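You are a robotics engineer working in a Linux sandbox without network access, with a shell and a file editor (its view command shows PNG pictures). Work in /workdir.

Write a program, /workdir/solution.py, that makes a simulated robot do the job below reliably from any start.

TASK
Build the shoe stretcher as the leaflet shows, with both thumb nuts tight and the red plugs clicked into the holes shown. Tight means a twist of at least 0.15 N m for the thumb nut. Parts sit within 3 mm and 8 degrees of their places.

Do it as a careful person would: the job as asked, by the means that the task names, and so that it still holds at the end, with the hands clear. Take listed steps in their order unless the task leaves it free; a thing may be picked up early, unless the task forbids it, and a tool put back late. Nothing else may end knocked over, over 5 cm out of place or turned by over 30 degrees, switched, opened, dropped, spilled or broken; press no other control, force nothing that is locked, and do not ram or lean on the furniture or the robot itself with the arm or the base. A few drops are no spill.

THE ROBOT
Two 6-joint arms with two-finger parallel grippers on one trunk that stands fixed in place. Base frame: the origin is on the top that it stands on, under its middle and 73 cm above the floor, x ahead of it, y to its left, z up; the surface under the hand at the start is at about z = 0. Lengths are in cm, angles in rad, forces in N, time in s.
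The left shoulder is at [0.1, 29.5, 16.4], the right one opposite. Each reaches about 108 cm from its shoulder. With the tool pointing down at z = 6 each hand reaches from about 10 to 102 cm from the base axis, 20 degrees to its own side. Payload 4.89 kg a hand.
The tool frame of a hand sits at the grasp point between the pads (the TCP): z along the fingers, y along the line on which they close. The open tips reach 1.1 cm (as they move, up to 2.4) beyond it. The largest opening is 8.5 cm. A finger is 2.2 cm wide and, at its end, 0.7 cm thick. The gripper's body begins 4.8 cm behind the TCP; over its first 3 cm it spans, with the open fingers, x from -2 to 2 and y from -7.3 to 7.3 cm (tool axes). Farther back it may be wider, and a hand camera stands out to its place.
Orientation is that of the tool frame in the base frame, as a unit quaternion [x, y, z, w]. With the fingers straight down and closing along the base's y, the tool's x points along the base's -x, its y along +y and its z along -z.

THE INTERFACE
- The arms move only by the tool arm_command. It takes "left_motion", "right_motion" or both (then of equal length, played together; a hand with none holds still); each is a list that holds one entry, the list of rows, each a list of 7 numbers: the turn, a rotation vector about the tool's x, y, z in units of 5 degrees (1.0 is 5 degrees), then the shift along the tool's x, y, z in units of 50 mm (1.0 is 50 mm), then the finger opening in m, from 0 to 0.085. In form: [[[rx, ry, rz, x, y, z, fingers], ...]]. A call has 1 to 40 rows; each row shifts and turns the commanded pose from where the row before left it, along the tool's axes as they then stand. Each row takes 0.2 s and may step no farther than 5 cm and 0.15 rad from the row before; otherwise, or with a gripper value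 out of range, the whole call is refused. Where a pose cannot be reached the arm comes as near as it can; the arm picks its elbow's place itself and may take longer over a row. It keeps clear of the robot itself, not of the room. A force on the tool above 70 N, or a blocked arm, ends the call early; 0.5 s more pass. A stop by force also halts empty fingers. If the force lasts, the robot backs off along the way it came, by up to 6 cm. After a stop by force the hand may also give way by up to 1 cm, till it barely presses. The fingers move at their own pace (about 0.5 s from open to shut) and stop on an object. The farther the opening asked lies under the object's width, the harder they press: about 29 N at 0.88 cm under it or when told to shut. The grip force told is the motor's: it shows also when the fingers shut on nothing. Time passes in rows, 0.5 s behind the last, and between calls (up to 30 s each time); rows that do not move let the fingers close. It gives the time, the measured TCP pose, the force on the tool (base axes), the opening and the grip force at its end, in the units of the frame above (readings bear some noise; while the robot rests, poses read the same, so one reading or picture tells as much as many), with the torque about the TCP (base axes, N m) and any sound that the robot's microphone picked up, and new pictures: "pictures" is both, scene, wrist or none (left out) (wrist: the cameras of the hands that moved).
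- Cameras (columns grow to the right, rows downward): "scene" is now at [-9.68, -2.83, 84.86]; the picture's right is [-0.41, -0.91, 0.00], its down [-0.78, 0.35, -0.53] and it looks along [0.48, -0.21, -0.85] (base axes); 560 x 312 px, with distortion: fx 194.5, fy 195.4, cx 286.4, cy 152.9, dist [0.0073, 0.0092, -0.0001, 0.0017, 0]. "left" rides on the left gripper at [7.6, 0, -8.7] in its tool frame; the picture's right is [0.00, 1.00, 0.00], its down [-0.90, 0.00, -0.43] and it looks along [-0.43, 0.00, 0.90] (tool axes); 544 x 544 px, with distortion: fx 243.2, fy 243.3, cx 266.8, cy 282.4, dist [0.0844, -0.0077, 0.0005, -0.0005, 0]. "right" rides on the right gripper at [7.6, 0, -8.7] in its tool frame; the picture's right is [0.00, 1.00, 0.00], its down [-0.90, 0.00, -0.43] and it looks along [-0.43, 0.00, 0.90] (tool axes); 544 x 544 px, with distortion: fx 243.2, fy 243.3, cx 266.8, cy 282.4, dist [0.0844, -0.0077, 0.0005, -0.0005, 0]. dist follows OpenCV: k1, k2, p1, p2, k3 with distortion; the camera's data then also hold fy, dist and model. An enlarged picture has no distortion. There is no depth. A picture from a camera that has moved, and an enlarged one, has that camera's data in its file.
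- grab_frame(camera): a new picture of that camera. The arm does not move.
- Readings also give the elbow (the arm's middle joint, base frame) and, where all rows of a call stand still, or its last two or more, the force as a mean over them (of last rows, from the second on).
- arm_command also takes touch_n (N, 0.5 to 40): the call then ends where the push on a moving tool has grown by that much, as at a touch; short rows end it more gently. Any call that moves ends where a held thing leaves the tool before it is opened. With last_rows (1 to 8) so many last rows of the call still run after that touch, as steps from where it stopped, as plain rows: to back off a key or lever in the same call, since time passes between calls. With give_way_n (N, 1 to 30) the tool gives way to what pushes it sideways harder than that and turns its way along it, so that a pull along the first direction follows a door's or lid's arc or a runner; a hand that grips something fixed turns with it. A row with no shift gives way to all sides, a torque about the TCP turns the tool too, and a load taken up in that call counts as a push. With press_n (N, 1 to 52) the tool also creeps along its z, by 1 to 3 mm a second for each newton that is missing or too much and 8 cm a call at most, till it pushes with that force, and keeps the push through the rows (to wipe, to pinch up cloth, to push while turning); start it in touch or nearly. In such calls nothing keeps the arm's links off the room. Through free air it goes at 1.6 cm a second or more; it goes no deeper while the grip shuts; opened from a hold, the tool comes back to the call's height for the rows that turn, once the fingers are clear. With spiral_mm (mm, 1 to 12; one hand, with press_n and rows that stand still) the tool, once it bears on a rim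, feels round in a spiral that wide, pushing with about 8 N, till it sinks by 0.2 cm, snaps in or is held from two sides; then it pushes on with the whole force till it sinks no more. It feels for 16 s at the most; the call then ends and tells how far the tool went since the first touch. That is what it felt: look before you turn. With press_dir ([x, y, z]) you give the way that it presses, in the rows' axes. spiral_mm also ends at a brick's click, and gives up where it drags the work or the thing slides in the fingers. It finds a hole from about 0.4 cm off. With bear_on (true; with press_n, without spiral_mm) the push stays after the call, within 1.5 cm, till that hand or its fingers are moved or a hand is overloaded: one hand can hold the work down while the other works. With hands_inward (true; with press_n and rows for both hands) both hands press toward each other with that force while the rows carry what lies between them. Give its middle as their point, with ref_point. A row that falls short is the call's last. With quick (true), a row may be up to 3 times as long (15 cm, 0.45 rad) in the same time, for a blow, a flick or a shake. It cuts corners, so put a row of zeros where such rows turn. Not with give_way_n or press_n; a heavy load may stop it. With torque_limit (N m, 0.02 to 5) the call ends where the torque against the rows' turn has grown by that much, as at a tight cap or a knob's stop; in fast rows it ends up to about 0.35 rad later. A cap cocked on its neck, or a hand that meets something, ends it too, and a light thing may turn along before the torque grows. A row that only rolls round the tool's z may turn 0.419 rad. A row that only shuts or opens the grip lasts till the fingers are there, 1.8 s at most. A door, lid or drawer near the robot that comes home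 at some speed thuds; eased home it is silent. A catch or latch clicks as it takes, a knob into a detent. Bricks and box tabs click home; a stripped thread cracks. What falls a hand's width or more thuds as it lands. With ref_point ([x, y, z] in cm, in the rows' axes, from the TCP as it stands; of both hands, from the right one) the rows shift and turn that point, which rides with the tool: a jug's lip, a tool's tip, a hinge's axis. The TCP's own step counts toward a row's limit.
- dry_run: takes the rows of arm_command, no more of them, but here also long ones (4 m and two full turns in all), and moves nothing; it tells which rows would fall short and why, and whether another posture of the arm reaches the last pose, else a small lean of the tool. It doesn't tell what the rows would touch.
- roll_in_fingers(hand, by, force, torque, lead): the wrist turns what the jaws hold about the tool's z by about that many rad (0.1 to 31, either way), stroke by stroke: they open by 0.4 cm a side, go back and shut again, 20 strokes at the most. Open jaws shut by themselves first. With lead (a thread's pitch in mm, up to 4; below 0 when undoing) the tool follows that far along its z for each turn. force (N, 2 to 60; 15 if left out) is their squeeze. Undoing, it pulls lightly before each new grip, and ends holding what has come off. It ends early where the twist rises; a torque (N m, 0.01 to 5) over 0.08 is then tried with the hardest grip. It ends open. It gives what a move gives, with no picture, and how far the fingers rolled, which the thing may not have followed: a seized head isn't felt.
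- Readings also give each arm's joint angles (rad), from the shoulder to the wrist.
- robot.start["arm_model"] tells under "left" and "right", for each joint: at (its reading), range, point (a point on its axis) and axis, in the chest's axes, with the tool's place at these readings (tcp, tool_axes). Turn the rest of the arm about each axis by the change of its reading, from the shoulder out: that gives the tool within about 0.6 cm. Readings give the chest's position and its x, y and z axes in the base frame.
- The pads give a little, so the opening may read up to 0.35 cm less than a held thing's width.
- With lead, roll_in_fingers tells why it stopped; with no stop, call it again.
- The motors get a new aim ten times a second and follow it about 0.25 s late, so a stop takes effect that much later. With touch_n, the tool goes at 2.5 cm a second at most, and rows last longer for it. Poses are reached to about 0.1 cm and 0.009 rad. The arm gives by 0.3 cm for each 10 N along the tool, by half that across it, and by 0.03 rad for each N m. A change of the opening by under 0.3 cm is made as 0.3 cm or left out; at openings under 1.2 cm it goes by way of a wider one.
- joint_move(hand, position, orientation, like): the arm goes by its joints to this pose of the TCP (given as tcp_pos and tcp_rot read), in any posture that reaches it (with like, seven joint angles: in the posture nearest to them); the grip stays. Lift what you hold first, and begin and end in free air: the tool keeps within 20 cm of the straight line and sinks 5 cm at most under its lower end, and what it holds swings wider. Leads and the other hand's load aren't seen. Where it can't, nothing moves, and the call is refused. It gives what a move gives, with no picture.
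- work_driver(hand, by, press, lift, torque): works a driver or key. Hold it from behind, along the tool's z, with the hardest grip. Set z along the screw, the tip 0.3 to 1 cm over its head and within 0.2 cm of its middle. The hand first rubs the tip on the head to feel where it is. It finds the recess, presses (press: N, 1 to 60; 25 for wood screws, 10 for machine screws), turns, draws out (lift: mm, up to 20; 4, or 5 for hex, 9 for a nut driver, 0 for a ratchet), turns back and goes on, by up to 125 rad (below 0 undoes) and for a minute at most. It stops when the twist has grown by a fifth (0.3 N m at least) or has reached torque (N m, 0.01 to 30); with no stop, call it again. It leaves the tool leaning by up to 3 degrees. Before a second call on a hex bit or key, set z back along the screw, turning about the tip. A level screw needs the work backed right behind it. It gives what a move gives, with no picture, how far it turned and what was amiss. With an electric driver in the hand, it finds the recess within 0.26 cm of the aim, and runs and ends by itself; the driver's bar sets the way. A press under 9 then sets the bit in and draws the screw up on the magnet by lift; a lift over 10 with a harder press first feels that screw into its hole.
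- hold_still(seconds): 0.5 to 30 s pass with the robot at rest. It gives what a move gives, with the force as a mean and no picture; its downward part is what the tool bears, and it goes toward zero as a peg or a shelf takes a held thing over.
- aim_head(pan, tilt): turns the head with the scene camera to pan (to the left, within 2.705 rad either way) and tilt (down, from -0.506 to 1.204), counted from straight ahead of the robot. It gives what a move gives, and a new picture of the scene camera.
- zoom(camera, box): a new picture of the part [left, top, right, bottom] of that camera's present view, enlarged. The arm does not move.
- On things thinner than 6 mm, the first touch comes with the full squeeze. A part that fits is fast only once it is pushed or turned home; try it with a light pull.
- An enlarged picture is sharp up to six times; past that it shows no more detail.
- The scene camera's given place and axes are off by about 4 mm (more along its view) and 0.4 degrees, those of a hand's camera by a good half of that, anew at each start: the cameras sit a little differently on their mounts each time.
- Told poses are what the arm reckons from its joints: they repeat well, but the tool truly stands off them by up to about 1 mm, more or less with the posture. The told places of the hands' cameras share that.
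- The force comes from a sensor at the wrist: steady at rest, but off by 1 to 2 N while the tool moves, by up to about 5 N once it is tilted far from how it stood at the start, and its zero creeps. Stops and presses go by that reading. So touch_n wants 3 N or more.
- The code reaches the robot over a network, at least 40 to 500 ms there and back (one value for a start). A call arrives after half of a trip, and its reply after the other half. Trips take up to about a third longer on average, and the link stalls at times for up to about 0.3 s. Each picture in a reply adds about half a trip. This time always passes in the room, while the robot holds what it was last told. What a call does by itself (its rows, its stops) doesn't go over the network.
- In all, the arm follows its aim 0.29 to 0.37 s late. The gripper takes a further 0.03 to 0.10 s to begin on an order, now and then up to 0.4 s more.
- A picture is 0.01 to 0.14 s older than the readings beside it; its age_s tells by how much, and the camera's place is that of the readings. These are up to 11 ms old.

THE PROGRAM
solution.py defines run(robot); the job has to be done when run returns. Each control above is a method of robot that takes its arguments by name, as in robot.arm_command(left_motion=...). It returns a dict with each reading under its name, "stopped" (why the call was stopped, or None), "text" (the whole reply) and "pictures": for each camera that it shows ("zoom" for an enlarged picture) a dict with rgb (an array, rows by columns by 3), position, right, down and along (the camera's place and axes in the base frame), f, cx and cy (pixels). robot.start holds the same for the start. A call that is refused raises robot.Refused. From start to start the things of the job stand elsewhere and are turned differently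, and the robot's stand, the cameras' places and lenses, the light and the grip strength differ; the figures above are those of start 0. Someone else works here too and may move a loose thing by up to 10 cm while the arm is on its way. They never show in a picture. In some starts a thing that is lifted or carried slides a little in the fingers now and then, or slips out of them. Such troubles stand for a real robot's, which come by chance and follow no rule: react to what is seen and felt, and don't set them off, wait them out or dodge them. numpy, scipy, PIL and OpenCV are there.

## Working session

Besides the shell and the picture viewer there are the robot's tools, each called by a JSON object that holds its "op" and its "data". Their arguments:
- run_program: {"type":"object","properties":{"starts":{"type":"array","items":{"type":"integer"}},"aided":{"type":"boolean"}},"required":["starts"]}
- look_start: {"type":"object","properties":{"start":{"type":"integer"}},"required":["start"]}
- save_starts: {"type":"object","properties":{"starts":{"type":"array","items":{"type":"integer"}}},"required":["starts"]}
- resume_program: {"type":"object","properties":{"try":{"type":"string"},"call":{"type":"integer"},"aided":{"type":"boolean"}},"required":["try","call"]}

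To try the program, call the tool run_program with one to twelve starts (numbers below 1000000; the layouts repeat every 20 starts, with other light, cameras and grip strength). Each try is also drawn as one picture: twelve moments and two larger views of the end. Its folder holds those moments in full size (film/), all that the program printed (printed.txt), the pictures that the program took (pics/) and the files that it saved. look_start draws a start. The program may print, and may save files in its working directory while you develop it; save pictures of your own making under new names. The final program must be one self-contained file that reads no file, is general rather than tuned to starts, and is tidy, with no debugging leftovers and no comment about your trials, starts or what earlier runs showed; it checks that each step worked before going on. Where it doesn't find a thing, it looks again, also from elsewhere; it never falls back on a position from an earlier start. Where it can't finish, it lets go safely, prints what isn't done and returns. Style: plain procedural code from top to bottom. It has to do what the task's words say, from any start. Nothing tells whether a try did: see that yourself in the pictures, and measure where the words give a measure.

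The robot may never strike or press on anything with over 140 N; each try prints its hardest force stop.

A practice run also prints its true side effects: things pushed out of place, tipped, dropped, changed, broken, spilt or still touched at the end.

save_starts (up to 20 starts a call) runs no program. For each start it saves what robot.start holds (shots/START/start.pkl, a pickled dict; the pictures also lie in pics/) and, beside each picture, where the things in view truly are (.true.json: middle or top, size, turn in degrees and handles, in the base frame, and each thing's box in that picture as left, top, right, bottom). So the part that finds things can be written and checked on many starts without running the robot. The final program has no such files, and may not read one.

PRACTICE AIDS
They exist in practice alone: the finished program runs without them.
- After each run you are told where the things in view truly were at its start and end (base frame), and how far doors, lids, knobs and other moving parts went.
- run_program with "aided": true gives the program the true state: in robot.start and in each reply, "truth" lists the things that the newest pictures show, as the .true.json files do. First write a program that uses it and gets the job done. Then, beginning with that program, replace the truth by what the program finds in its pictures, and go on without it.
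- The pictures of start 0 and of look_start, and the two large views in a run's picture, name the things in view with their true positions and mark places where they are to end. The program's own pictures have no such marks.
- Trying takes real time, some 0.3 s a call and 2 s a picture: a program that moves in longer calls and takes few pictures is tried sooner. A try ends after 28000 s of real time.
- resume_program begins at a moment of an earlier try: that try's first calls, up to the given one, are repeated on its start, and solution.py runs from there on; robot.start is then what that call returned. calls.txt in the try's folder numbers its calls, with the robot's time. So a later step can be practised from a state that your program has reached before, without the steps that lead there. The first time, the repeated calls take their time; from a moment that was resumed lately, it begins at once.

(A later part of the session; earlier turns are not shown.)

View /workdir/tmp/a.png

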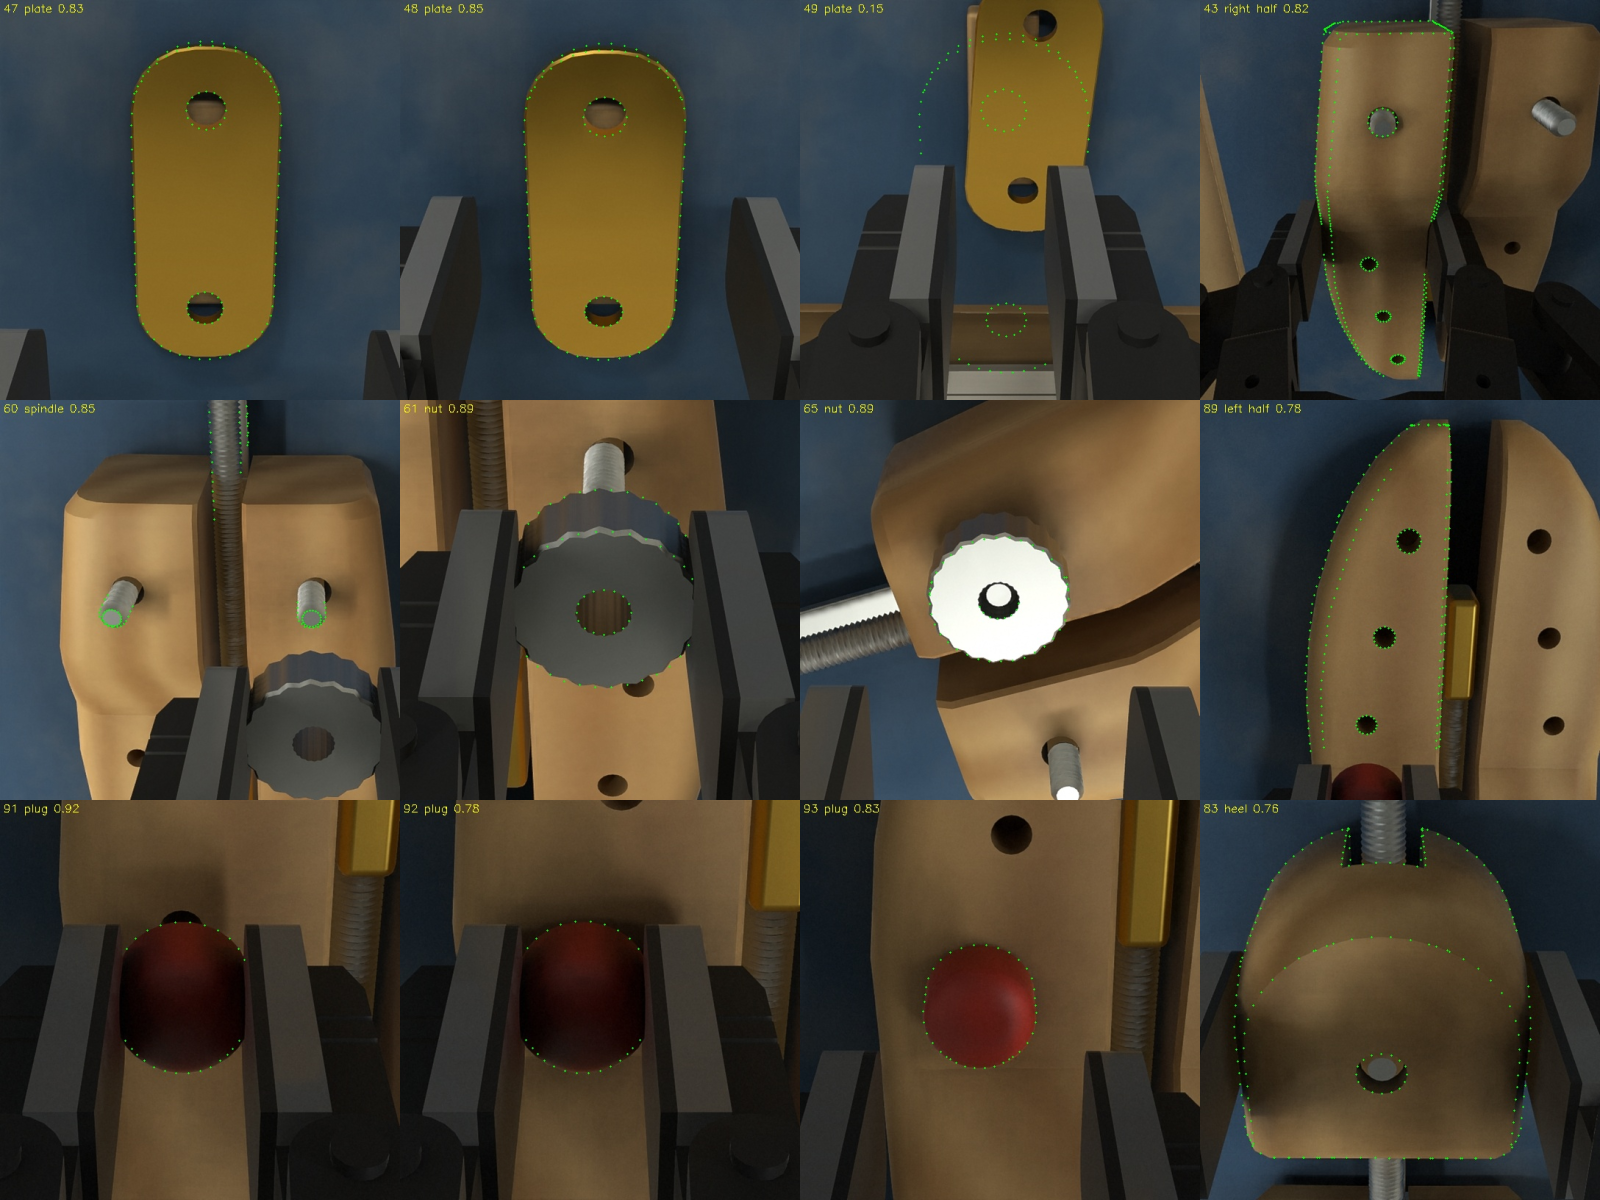

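```bash
cd /workdir && ls -la . src dev && cat mk.sh && cat src/10_geometry.py src/20_models.py
```

```text
.:
total 84
drwxr-xr-x 10 agent agent  4096 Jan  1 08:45 .
drwxr-xr-x 22 root  root   4096 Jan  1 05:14 ..
drwxr-xr-x  2 agent agent  4096 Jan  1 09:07 __pycache__
drwxr-xr-x  2 agent agent  4096 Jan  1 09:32 dev
-rwxr-xr-x  1 agent agent   157 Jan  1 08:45 mk.sh
drwxr-xr-x  2 agent agent  4096 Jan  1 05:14 pics
drwxr-xr-x 42 agent agent  4096 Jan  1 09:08 runs
drwxr-xr-x 22 agent agent  4096 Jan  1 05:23 shots
-rw-r--r--  1 agent agent 35643 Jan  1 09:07 solution.py
drwxr-xr-x  2 agent agent  4096 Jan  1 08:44 src
drwxr-xr-x  3 agent agent  4096 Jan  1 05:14 start0
drwxr-xr-x  2 agent agent  4096 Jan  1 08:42 tmp

dev:
total 68
drwxr-xr-x  2 agent agent 4096 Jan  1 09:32 .
drwxr-xr-x 10 agent agent 4096 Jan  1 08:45 ..
-rw-r--r--  1 agent agent 2492 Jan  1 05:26 base.py
-rw-r--r--  1 agent agent 3596 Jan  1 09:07 debug.py
-rw-r--r--  1 agent agent 2696 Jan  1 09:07 explore1.py
-rw-r--r--  1 agent agent 1185 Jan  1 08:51 explore2.py
-rw-r--r--  1 agent agent 1436 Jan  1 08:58 explore3.py
-rw-r--r--  1 agent agent 4713 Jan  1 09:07 lib1.py
-rw-r--r--  1 agent agent  580 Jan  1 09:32 mj.py
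-rw-r--r--  1 agent agent 3506 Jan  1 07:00 models_p.py
-rw-r--r--  1 agent agent  467 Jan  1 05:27 mont.py
-rw-r--r--  1 agent agent 4759 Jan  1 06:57 motion0.py
-rw-r--r--  1 agent agent  628 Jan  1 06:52 tri.py
-rw-r--r--  1 agent agent 4661 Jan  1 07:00 vis0.py

src:
total 40
drwxr-xr-x  2 agent agent 4096 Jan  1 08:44 .
drwxr-xr-x 10 agent agent 4096 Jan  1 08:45 ..
-rw-r--r--  1 agent agent 6476 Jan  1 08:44 10_geometry.py
-rw-r--r--  1 agent agent 4805 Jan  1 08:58 20_models.py
-rw-r--r--  1 agent agent 5505 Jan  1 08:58 30_motion.py
-rw-r--r--  1 agent agent 7852 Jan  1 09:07 40_fitting.py
#!/bin/bash
# usage: mk.sh [extra files]  -> solution.py
cd /workdir; cat src/*.py "$@" > solution.py; python -m py_compile solution.py && wc -l solution.py
from types import SimpleNamespace as Record

import cv2
import numpy as np
from numpy.linalg import inv, norm
from scipy.optimize import least_squares
from scipy.spatial import ConvexHull
from scipy.spatial.transform import Rotation

# ---------------------------------------------------------------- poses

UP = np.array([0.0, 0.0, 1.0])
DOWN = np.diag([-1.0, 1.0, -1.0])


def turn(vector):
    return Rotation.from_rotvec(vector).as_matrix()


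def turn_vector(matrix):
    return Rotation.from_matrix(matrix).as_rotvec()


def frame(position=(0, 0, 0), rotation=np.eye(3)):
    pose = np.eye(4)
    pose[:3, :3], pose[:3, 3] = rotation, position
    return pose


def flat(position, yaw=0.0):
    return frame(position, turn(UP * yaw))


def nudge(vector):
    """The pose that a six-vector (shift, rotation vector) stands for."""
    return frame(vector[:3], turn(vector[3:]))


def six(pose):
    return np.r_[pose[:3, 3], turn_vector(pose[:3, :3])]


def shifted(pose, shift):
    return frame(pose[:3, 3] + shift, pose[:3, :3])


def apply(pose, points):
    return np.asarray(points, float) @ pose[:3, :3].T + pose[:3, 3]


def unit(vectors):
    return vectors / np.maximum(norm(vectors, axis=-1, keepdims=True), 1e-9)


def wrap(angle):
    return (angle + np.pi) % (2 * np.pi) - np.pi


def yaw_of(pose):
    return np.arctan2(pose[1, 0], pose[0, 0])


def swing(a, b):
    """The smallest rotation vector that turns direction a into direction b."""
    axis = np.cross(a, b)
    return unit(axis) * np.arctan2(norm(axis), np.dot(a, b))


def gap(a, b):
    """Distance and angle between two poses."""
    return norm(a[:3, 3] - b[:3, 3]), norm(turn_vector(a[:3, :3].T @ b[:3, :3]))


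# ---------------------------------------------------------------- shapes

def box(xs, ys, zs):
    return np.array([(x, y, z) for x in xs for y in ys for z in zs], float)


def lathe(profile, centre=(0, 0, 0), along_x=False, sides=20):
    """Points of a round body; profile lists (height, radius)."""
    angles = np.arange(sides) * 2 * np.pi / sides
    points = np.array([(r * np.cos(a), r * np.sin(a), h) for h, r in profile for a in angles])
    return (points[:, [2, 0, 1]] if along_x else points) + centre


def cut(points, normal, level):
    """Points of that part of a convex body which lies beyond a plane."""
    points = points[ConvexHull(points).vertices]
    height = points @ normal - level
    kept, lost = height >= 0, height < 0
    share = height[kept, None] / (height[kept, None] - height[lost])
    crossings = points[kept, None] + (points[lost] - points[kept, None]) * share[..., None]
    return np.vstack([points[kept], crossings.reshape(-1, 3)])


def depth_in(planes, points):
    return -(points @ planes[:, :3].T + planes[:, 3]).max(axis=-1)


def hull_edges(hull, spacing):
    """Samples of a hull's edges: point, tangent, both face normals and length."""
    samples = []
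    for i, corners in enumerate(hull.simplices):
        for k, j in enumerate(hull.neighbors[i]):
            n1, n2 = hull.equations[i, :3], hull.equations[j, :3]
            if j > i and n1 @ n2 < 0.99995:
                a, b = hull.points[np.delete(corners, k)]
                length = norm(b - a)
                count = max(1, round(length / spacing))
                samples += [(*(a + (b - a) * (s + 0.5) / count), *((b - a) / length), *n1, *n2,
                             length / count) for s in range(count)]
    return np.array(samples)


def hull_skin(hull, count):
    """Evenly spread points on a hull, with their normals."""
    corners = hull.points[hull.simplices]
    area = norm(np.cross(corners[:, 1] - corners[:, 0], corners[:, 2] - corners[:, 0]), axis=1)
    chosen = np.searchsorted(np.cumsum(area), (np.arange(count) + 0.5) / count * area.sum())
    mix = np.random.default_rng(0).dirichlet([1, 1, 1], count)
    return np.einsum("nk,nkd->nd", mix, corners[chosen]), hull.equations[chosen, :3]


def shape(solids, holes=(), spacing=0.25):
    """A model made of convex solids (points, colour, weight of its edges) and holes (centre, radius, axis z)."""
    hulls = [ConvexHull(points) for points, _, _ in solids]
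    planes = [np.unique(hull.equations.round(5), axis=0) for hull in hulls]
    edges, skin = [], []
    for index, (hull, (_, colour, weight)) in enumerate(zip(hulls, solids)):
        rim = hull_edges(hull, spacing)
        spots, normals = hull_skin(hull, int(hull.area * 3) + 8)
        for other in planes[:index] + planes[index + 1:]:
            point, n1, n2 = rim[:, 0:3], rim[:, 6:9], rim[:, 9:12]
            rim = rim[np.maximum(depth_in(other, point + 0.06 * n1 - 0.02 * n2),
                                 depth_in(other, point + 0.06 * n2 - 0.02 * n1)) < 0]
            free = depth_in(other, spots + 0.03 * normals) < 0
            spots, normals = spots[free], normals[free]
        rim[:, 12] *= weight / spacing
        edges.append(np.column_stack([rim, np.zeros(len(rim))]))
        skin.append(np.column_stack([spots, normals, np.full(len(spots), colour)]))
    skin = np.vstack(skin)
    for centre, radius, side in holes:
        angles = np.arange(16) * np.pi / 8
        edges.append([(*(centre + radius * np.array([np.cos(a), np.sin(a), 0])), -np.sin(a), np.cos(a), 0,
                       *UP * side, *UP * side, 2, 1) for a in angles])
        skin = skin[norm(skin[:, :3] - centre, axis=1) > radius + 0.1]
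    edges = np.vstack(edges)
    corners = np.vstack([hull.points[hull.vertices] for hull in hulls])
    n1, n2 = edges[:, 6:9], edges[:, 9:12]
    return Record(planes=planes, corners=corners, middle=(corners.min(0) + corners.max(0)) / 2,
                  point=edges[:, 0:3], tangent=edges[:, 3:6], n1=n1, n2=n2, weight=edges[:, 12],
                  is_hole=edges[:, 13] > 0, sharp=((n1 * n2).sum(1) < 0.8) | (edges[:, 13] > 0),
                  skin=skin[:, :3], skin_normal=skin[:, 3:6], colour=skin[:, 6].astype(int), holes=holes)


def hidden(points, eye, model, margin=-0.02):
    """Which points the model, grown by margin, hides from the eye (all in the model's frame)."""
    result = np.zeros(len(points), bool)
    for planes in model.planes:
        start = points @ planes[:, :3].T + planes[:, 3] - margin
        rate = planes[:, :3] @ eye + planes[:, 3] - margin - start
        cross = -start / np.where(np.abs(rate) < 1e-9, 1e-9, rate)
        result |= (np.where(rate < 0, cross, 0).max(1).clip(0) < np.where(rate >= 0, cross, 1).min(1).clip(max=1))
    return result


# ---------------------------------------------------------------- the parts (cm)

BOARD, WOOD, BRASS, STEEL, RED, BLACK = range(6)
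BOARD_TOP = 1.0
STUD_Y, STUD_TOP = 2.1, 5.9
HEEL_PIN_X, HEEL_PIN_TOP = -9.2, 4.4
KNOB = np.array([-16.3, 0, 1.56])
SEAT = 0.38
HUMP, TOE_TOP, PLATE_THICK = 4.2, 2.6, 0.3
PLUG_HOLES = [(5.8, 0.5), (8.4, 0.0), (10.9, -0.6)]
PLUG_PIN = 0.9


def spindle_model():
    """Origin between the studs at foot level, x toward the toe."""
    solids = []
    for side in (1, -1):
        solids += [(lathe([(0.3, 0.29), (5.75, 0.3), (STUD_TOP, 0.2)], (0, side * STUD_Y, 0)), STEEL, 1),
                   (lathe([(0.3, 0.3), (0.82, 0.3), (1.07, 0.15)], (7, side * 2, 0)), STEEL, 1)]
    return shape(solids + [
        (lathe([(2.5, 0.35), (4.2, 0.35), (HEEL_PIN_TOP, 0.23)], (HEEL_PIN_X, 0, 0)), STEEL, 1),
        (box((-1.36, 1.36), (-3.09, 3.09), (0, 0.3)), STEEL, 1),
        (box((6.13, 7.89), (-2.8, 2.8), (0, 0.3)), STEEL, 1),
        (box((-7.62, 6.13), (-0.45, 0.45), (0, 0.3)), STEEL, 1),
        (box((-10.79, -7.62), (-0.59, 0.59), (0, 2.5)), STEEL, 1),
        (box((6.23, 9.17), (-0.39, 0.39), (0.49, 2.27)), BRASS, 1),
        (lathe([(-14.48, 0.36), (6.23, 0.36)], (0, 0, KNOB[2]), True), STEEL, 0.3),
        (lathe([(-18.25, 0.94), (-17.56, 1.55), (-15.06, 1.4), (-14.48, 0.5)], (0, 0, KNOB[2]), True), BLACK, 0.5)])


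def half_model(side):
    """Origin at the foot of the stud hole, x toward the toe; side is 1 for the left half, -1 for the right."""
    def loft(sections):
        points = []
        for x, outer, top in sections:
            wide, tall = min(1, (outer + 1.6) / 2), min(1, top / TOE_TOP)
            points += [(x, side * y, z) for y, z in [
                (-1.6, 0), (-1.6, top - 0.1), (-1.5, top), (outer - 0.55 * wide, top),
                (outer - 0.17 * wide, top - 0.42 * tall), (outer, top - 1.21 * tall), (outer, 0.89 * tall),
                (outer - 0.23 * wide, 0)]]
        return np.array(points), WOOD, 0.5

    rear = loft([(-2, 1.47, 4), (-1.6, 1.52, HUMP), (2.03, 2.03, HUMP), (4.43, 2.3, TOE_TOP)])
    toe = loft([(4.43, 2.3, TOE_TOP), (6.78, 2.32, TOE_TOP), (9.11, 1.99, TOE_TOP), (11.31, 1.21, TOE_TOP),
                (12.65, 0.32, 2.31), (13.49, -0.69, 1.54)])
    return shape([rear, toe], [((0, 0, HUMP), 0.35, 1)] + [((x, side * y, TOE_TOP), 0.29, 1) for x, y in PLUG_HOLES])


def heel_model():
    """Origin at the foot of the hole, x toward the flat face."""
    points = list(lathe([(4.1, 0.42)], sides=8))
    for z, r, front in [(0, 2.4, 2.1), (0.42, 2.6, 2.39), (2.22, 2.6, 2.39), (3.32, 2.46, 2.22), (3.9, 2.19, 2.02)]:
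        points += [(-0.2 - r * np.sin(a), r * np.cos(a), z) for a in np.linspace(0, np.pi, 13)]
        points += [(x, side * y, z) for x, y in [(front - 0.2, r), (front, r - 0.2)] for side in (1, -1)]
    pieces = [cut(np.array(points), normal, level) for normal, level in [(UP, 2.2), ([0, 1, 0], 0.7), ([0, -1, 0], 0.7)]]
    return shape([(piece, WOOD, 0.5) for piece in pieces], [((0, 0, 4.1), 0.4, 1)])


def plate_model():
    ends = np.vstack([lathe([(0, 1.4), (PLATE_THICK, 1.4)], (0, side * 1.94, 0)) for side in (1, -1)])
    return shape([(ends, BRASS, 1)], [((0, side * STUD_Y, PLATE_THICK), 0.37, 1) for side in (1, -1)])


def nut_model():
    return shape([(lathe([(0.44, 1.16), (1.4, 1.16)], sides=36), STEEL, 1), (lathe([(0, 0.65), (0.44, 0.65)]), STEEL, 1)],
                 [((0, 0, 1.4), 0.33, 1)])


def plug_model():
    """Origin under the head."""
    return shape([(lathe([(0, 0.85), (0.73, 0.85), (1.12, 0.66), (1.34, 0.31)], sides=28), RED, 1),
                  (lathe([(-PLUG_PIN, 0.25), (0, 0.25)]), RED, 0.2)])


MODELS = {"spindle": spindle_model(), "left half": half_model(1), "right half": half_model(-1), "heel": heel_model(),
          "plate": plate_model(), "nut": nut_model(), "plug": plug_model()}


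def tip_reach(opening):
    """How far the fingertips stand beyond the TCP."""
    return np.interp(opening, [0, 2, 3.5, 5, 6.5, 8.5], [2.41, 2.44, 2.32, 2.14, 1.82, 1.12])


def gripper_model(opening):
    """Palm, pads and links of a gripper, in the tool frame."""
    tip, inner = tip_reach(opening), opening / 2
    solids = [box((-3.8, 3.8), (-4.5, 4.5), (-16, -7.5)), box((-1.6, 1.6), (-4.5, 4.5), (-7.5, -5.2))]
    for mirror in ([1, 1, 1], [1, -1, 1]):
        solids.append(box((-1.1, 1.1), (inner, inner + 0.72), (tip - 3.8, tip)) * mirror)
        solids.append(np.vstack([box((-0.9, 0.9), (inner + 0.3, inner + 1.3), [tip - 0.8]),
                                 box((-1.4, 1.4), (inner + 0.3, inner + 2.8), [tip - 4.4]),
                                 box((-2, 2), (0.3 + inner / 2, 4.8 + inner / 2), [-5.5])]) * mirror)
    return Record(planes=[np.unique(ConvexHull(points).equations.round(5), axis=0) for points in solids])
```

```bash
cd /workdir && cat src/00* src/30_motion.py src/40_fitting.py
```

```text
# ---------------------------------------------------------------- moving

HANDS = ("left", "right")
SIDE = {"left": 1, "right": -1}
TRAVEL_HEIGHT = 17.0
job = Record()


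class Trouble(Exception):
    """A step did not go as planned."""


def other(hand):
    return HANDS[hand == "left"]


def tool(hand):
    return frame(job.reading[hand + "_tcp_pos"], Rotation.from_quat(job.reading[hand + "_tcp_rot"]).as_matrix())


def width(hand):
    return job.reading[hand + "_grip_width"]


def pointing_down(position, yaw=0.0, pitch=0.0):
    """A tool pose; at yaw 0 the camera is on the robot's side, and pitch swings the fingers away from it."""
    return frame(position, turn(UP * yaw) @ turn([0, -pitch, 0]) @ DOWN)


def easy_yaw(hand, position):
    """The tool yaw at which the wrist stands in the middle of its range."""
    offset = np.asarray(position)[:2] - job.arm_base[hand]
    return np.arctan2(offset[1], offset[0]) + SIDE[hand] * np.arcsin(min(1, 13.4 / norm(offset)))


def lean_and_yaw(hand, pose):
    """A tool pose's lean from the vertical, and its yaw counted from the easy one."""
    lean = swing(UP, -pose[:3, 2])
    return lean, wrap(yaw_of(turn(-lean) @ pose[:3, :3] @ DOWN) - easy_yaw(hand, pose[:3, 3]))


def path(hand, goals, step, twist=0.135):
    """Tool poses in even steps through the goals, turning the way that the wrist allows."""
    poses = [tool(hand)]
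    for goal in goals:
        start = poses[-1]
        (lean, yaw), (end_lean, end_yaw) = lean_and_yaw(hand, start), lean_and_yaw(hand, goal)
        yaw += easy_yaw(hand, start[:3, 3])
        end_yaw += easy_yaw(hand, goal[:3, 3])
        if gap(start, goal)[0] < 15 and gap(start, goal)[1] < 0.2:
            end_yaw = yaw + wrap(end_yaw - yaw)
        count = int(max(gap(start, goal)[0] / step, np.hypot(norm(end_lean - lean), end_yaw - yaw) / twist)) + 1
        poses += [frame(start[:3, 3] + (goal[:3, 3] - start[:3, 3]) * share,
                        turn(lean + (end_lean - lean) * share) @ turn(UP * (yaw + (end_yaw - yaw) * share)) @ DOWN)
                  for share in np.arange(1, count + 1) / count]
    return poses


def rows_along(hand, poses):
    steps = [six(inv(a) @ b) for a, b in zip(poses, poses[1:])]
    return [[*map(float, step[3:] / np.radians(5)), *map(float, step[:3] / 5), float(job.opening[hand]) / 100]
            for step in steps]


def command(hand, rows, **options):
    """Plays rows on one arm; returns why it was stopped, if it was."""
    for first in range(0, len(rows), 40):
        job.reading = job.robot.arm_command(**{hand + "_motion": [rows[first:first + 40]]}, **options)
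        if job.reading["stopped"]:
            break
    return job.reading["stopped"]


def still_rows(hand, count):
    return rows_along(hand, [np.eye(4)] * (count + 1))


def move(hand, *goals, step=4.0, **options):
    return command(hand, rows_along(hand, path(hand, goals, step)) + still_rows(hand, 2), **options)


def settle(hand, goal, step=4.0, within=0.11):
    """Moves to a pose in free air and corrects what the arm is off by."""
    for _ in range(3):
        if move(hand, goal, step=step):
            raise Trouble(f"the {hand} arm was stopped: {job.reading['stopped']}")
        distance, angle = gap(tool(hand), goal)
        if distance < within and angle < within / 11:
            return
    if distance > 0.3 + within or angle > 0.05:
        raise Trouble(f"the {hand} arm falls short")


def creep(hand, shift):
    """Shifts the tool across its axis by less than the arm's smallest step: slightly turned out, straight back."""
    x, y, _ = shift @ tool(hand)[:3, :3]
    angle = min(np.hypot(x, y) / 0.8, 0.14)
    out, turned = frame(0.8 * unit(np.array([y, -x, 0]))), flat([0, 0, 0], angle)
    aside = turned @ out @ inv(turned)
    command(hand, rows_along(hand, [np.eye(4), turned, turned @ out, aside, aside @ inv(out)]) + still_rows(hand, 3))


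def slide(hand, shift, step, **options):
    """Moves the tool along a straight line from where it is."""
    count = int(norm(shift) / step - 1e-6) + 1
    poses = [shifted(tool(hand), shift * k / count) for k in range(count + 1)]
    return command(hand, rows_along(hand, poses) + still_rows(hand, 2), **options)


def set_fingers(hand, opening):
    job.opening[hand] = float(np.clip(opening, 0, 8.5))
    command(hand, still_rows(hand, 1))


def at_height(pose, height):
    return shifted(pose, UP * (height - pose[2, 3]))


def route(start, goal):
    """Way points up, across and down."""
    if norm(start[:2, 3] - goal[:2, 3]) < 1.5 and gap(start, goal)[1] < 0.2:
        return [goal]
    return [at_height(start, max(TRAVEL_HEIGHT, start[2, 3])), at_height(goal, max(TRAVEL_HEIGHT, goal[2, 3])), goal]


def travel(hand, goal):
    if move(hand, *route(tool(hand), goal)):
        raise Trouble(f"the {hand} arm was stopped: {job.reading['stopped']}")
    if gap(tool(hand), goal)[0] > 0.4:
        settle(hand, goal, within=0.4)


def rest_pose(hand):
    return pointing_down([38, SIDE[hand] * 52, 28])


def park(hand):
    if gap(tool(hand), rest_pose(hand))[0] > 3:
        travel(hand, rest_pose(hand))


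def can_reach(hand, *poses):
    if any(abs(lean_and_yaw(hand, pose)[1]) > 2.9 for pose in poses):
        return False
    goals, start = [], tool(hand)
    for pose in poses:
        goals += route(start, pose)
        start = pose
    rows = rows_along(hand, path(hand, goals, 60, 1.0))
    return "fall short" not in job.robot.dry_run(**{hand + "_motion": [rows]})["text"]

# ---------------------------------------------------------------- fitting models to pictures

def told_camera(picture):
    axes = np.column_stack([picture["right"], picture["down"], picture["along"]])
    return frame(picture["position"], Rotation.from_matrix(axes).as_matrix())


def camera(view):
    return view.told @ job.camera_error[view.hand]


def project(view, points):
    seen = apply(inv(camera(view)), points)
    return seen[..., :2] / np.maximum(seen[..., 2:], 0.1) * view.f + view.centre


def sample(image, pixels):
    grid = np.asarray(pixels, np.float32).reshape(len(pixels), -1, 2)
    values = cv2.remap(image, grid[..., 0], grid[..., 1], cv2.INTER_LINEAR, borderMode=cv2.BORDER_REPLICATE)
    return values.reshape(np.shape(pixels)[:-1] + image.shape[2:])


def photograph(hand, points=None):
    """An enlarged picture from a hand's camera that takes in the points, or all that it sees."""
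    lens = job.robot.start["pictures"][hand]
    size = np.array(lens["rgb"].shape[1::-1])
    middle, half = size / 2, size.min() / 2
    if points is not None:
        seen = apply(inv(tool(hand) @ job.mount[hand]), points)
        rays = seen[:, :2] / np.maximum(seen[:, 2:], 1)
        stretch = 1 + lens["dist"][0] * np.minimum((rays ** 2).sum(1, keepdims=True), 2)
        pixels = np.clip(rays * stretch * lens["f"] + [lens["cx"], lens["cy"]], 0, size)
        half = np.clip(np.ptp(pixels, axis=0).max() / 2, 46, half)
        middle = np.clip((pixels.min(0) + pixels.max(0)) / 2, half, size - half)
    picture = job.robot.zoom(camera=hand, box=[int(v) for v in (*(middle - half), *(middle + half))])["pictures"]["zoom"]
    return make_view(hand, picture, tool(hand), width(hand))


def make_view(hand, picture, tool_pose, opening):
    return Record(hand=hand, told=told_camera(picture), tool=tool_pose, gripper=gripper_model(opening),
                  f=picture["f"], centre=np.array([picture["cx"], picture["cy"]]), rgb=picture["rgb"],
                  soft=cv2.GaussianBlur(np.sqrt(picture["rgb"].astype(np.float32)), (0, 0), 0.9))


def around(points, margin):
    points = np.reshape(points, (-1, 1, 3))
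    return (points + np.vstack([np.eye(3), -np.eye(3)]) * margin).reshape(-1, 3)


def facing(hand, target, distance, yaw=0.0, slant=0.0, pitch=0.0):
    """The tool pose at which the camera sees the target from that far, along a line slanted from the vertical."""
    pose = pointing_down([0, 0, 0], yaw, pitch)
    sight = turn(UP * yaw) @ [np.sin(slant), 0, -np.cos(slant)]
    return shifted(pose, target - distance * sight - apply(pose, job.mount[hand][:3, 3]))


def in_sight(view, points, blockers=()):
    """Which points lie in the picture and are hidden neither by the gripper nor by the blockers (model, pose)."""
    pixels, eye = project(view, points), camera(view)[:3, 3]
    clear = ((pixels > 6) & (pixels < np.array(view.rgb.shape[1::-1]) - 7)).all(1)
    for model, pose in [(view.gripper, view.tool), *blockers]:
        back = inv(pose)
        clear[clear] = ~hidden(apply(back, points[clear]), apply(back, eye), model, 0.08)
    return clear


def visible_edges(view, model, pose, blockers):
    eye = apply(inv(pose), camera(view)[:3, 3])
    first, second = ((eye - model.point) * model.n1).sum(1), ((eye - model.point) * model.n2).sum(1)
    chosen = np.flatnonzero((first * second < 0) | (model.sharp & (first > 0) & (second > 0)))
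    chosen = chosen[~hidden(model.point[chosen], eye, model)]
    return chosen[in_sight(view, apply(pose, model.point[chosen]), blockers)]


def measure_edges(view, model, pose, chosen, reach):
    """Looks across each chosen model edge for the picture's edge; gives offsets in cm and their directions."""
    eye = camera(view)
    points = apply(pose, model.point[chosen])
    pixels = project(view, points)
    scale = view.f / ((points - eye[:3, 3]) @ eye[:3, 2])
    along = project(view, points + 0.01 * model.tangent[chosen] @ pose[:3, :3].T) - pixels
    weight = model.weight[chosen] * norm(along, axis=1) / scale / 0.01
    along = unit(along)
    across = along[:, ::-1] * [1, -1]
    span = int(np.clip(reach * np.median(scale), 3, 40))
    steps = np.arange(-span - 1, span + 2)
    profile = sum(sample(view.soft, (pixels + along * k)[:, None] + across[:, None] * steps[:, None])
                  for k in (-1.5, 0, 1.5)) / 3
    slope = norm(profile[:, 2:] - profile[:, :-2], axis=2)
    before, here, after, steps = slope[:, :-2], slope[:, 1:-1], slope[:, 2:], steps[2:-2]
    peaks = (here >= before) & (here >= after)
    best = np.arange(len(chosen)), (np.sqrt(here) * peaks * np.exp(-(steps / span) ** 2)).argmax(1)
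    before, here, after = before[best], here[best], after[best]
    offset = steps[best[1]] + np.clip((before - after) / np.minimum(2 * (before + after) - 4 * here, -1e-6), -0.5, 0.5)
    direction = across @ eye[:3, :2].T - (across * (pixels - view.centre)).sum(1, keepdims=True) / view.f * eye[:3, 2]
    return Record(points=points, offset=offset / scale, direction=direction, weight=weight, pixel=1 / scale,
                  trust=np.clip(here - 0.3, 0, 1) * peaks[best])


def fit(model, pose, views, spread, blockers=(), reaches=(0.5, 0.35, 0.25, 0.15, 0.1), expected=None, pivot=None):
    """Moves a pose until the model's edges lie on those of the pictures.

    spread tells how far it is likely to be from the expected pose, along and about the pivot's axes.
    Returns the pose and the share of its visible edges that were found in place.
    """
    expected = pose if expected is None else expected
    pivot = flat(apply(expected, model.middle)) if pivot is None else pivot
    back, firmness = inv(pivot), np.diag(np.array(spread, float) ** -2)
    share = 0.0
    for reach in reaches:
        chosen = [(view, visible_edges(view, model, pose, blockers)) for view in views]
        found = [measure_edges(view, model, pose, edges, reach) for view, edges in chosen if len(edges) > 5]
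        if not found:
            return pose, 0.0
        points, offset, direction, weight, pixel, trust = (
            np.concatenate([getattr(edges, key) for edges in found])
            for key in ("points", "offset", "direction", "weight", "pixel", "trust"))
        direction = direction @ pivot[:3, :3]
        slopes = np.hstack([direction, np.cross(apply(back, points), direction)])
        pull = firmness @ six(back @ expected @ inv(pose) @ pivot)
        change = np.zeros(6)
        for _ in range(5):
            vote = weight * trust / (0.06 * (1 + ((offset - slopes @ change) / (0.35 * reach + 0.2 * pixel)) ** 2)) ** 2
            change = np.linalg.solve(slopes.T @ (slopes * vote[:, None]) + firmness, slopes.T @ (vote * offset) + pull)
        pose = pivot @ nudge(change) @ back @ pose
        match = np.exp(-((offset - slopes @ change) / (0.05 + 0.5 * pixel)) ** 2)
        share = (weight * trust * match).sum() / max(weight.sum(), 10)
    return pose, share


def calibrate(hand, model, sightings):
    """Finds how the camera really sits on the hand from (view, pose) sightings of one thing at rest."""
    start = sightings[0][1]

    def misfit(unknowns):
        error, true = nudge(unknowns[:6]), start @ nudge(unknowns[6:])
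        terms = [unknowns[:6] / [0.3, 0.3, 0.3, 0.004, 0.004, 0.004], [(true[2, 3] - BOARD_TOP) / 0.08]]
        for view, pose in sightings:
            pose = view.told @ error @ inv(camera(view)) @ pose
            off = apply(pose, [0, 0, 3]) - apply(true, [0, 0, 3])
            sight = unit(pose[:3, 3] - view.told[:3, 3])
            terms += [(off - 0.5 * sight * (off @ sight)) / 0.04, six(inv(true) @ pose)[3:] / 0.005]
        return np.concatenate(terms)

    result = least_squares(misfit, np.zeros(12), loss="soft_l1", f_scale=2)
    job.camera_error[hand] = nudge(result.x[:6])
    return start @ nudge(result.x[6:]), np.abs(result.fun).max()cat: 'src/00*': No such file or directory
```

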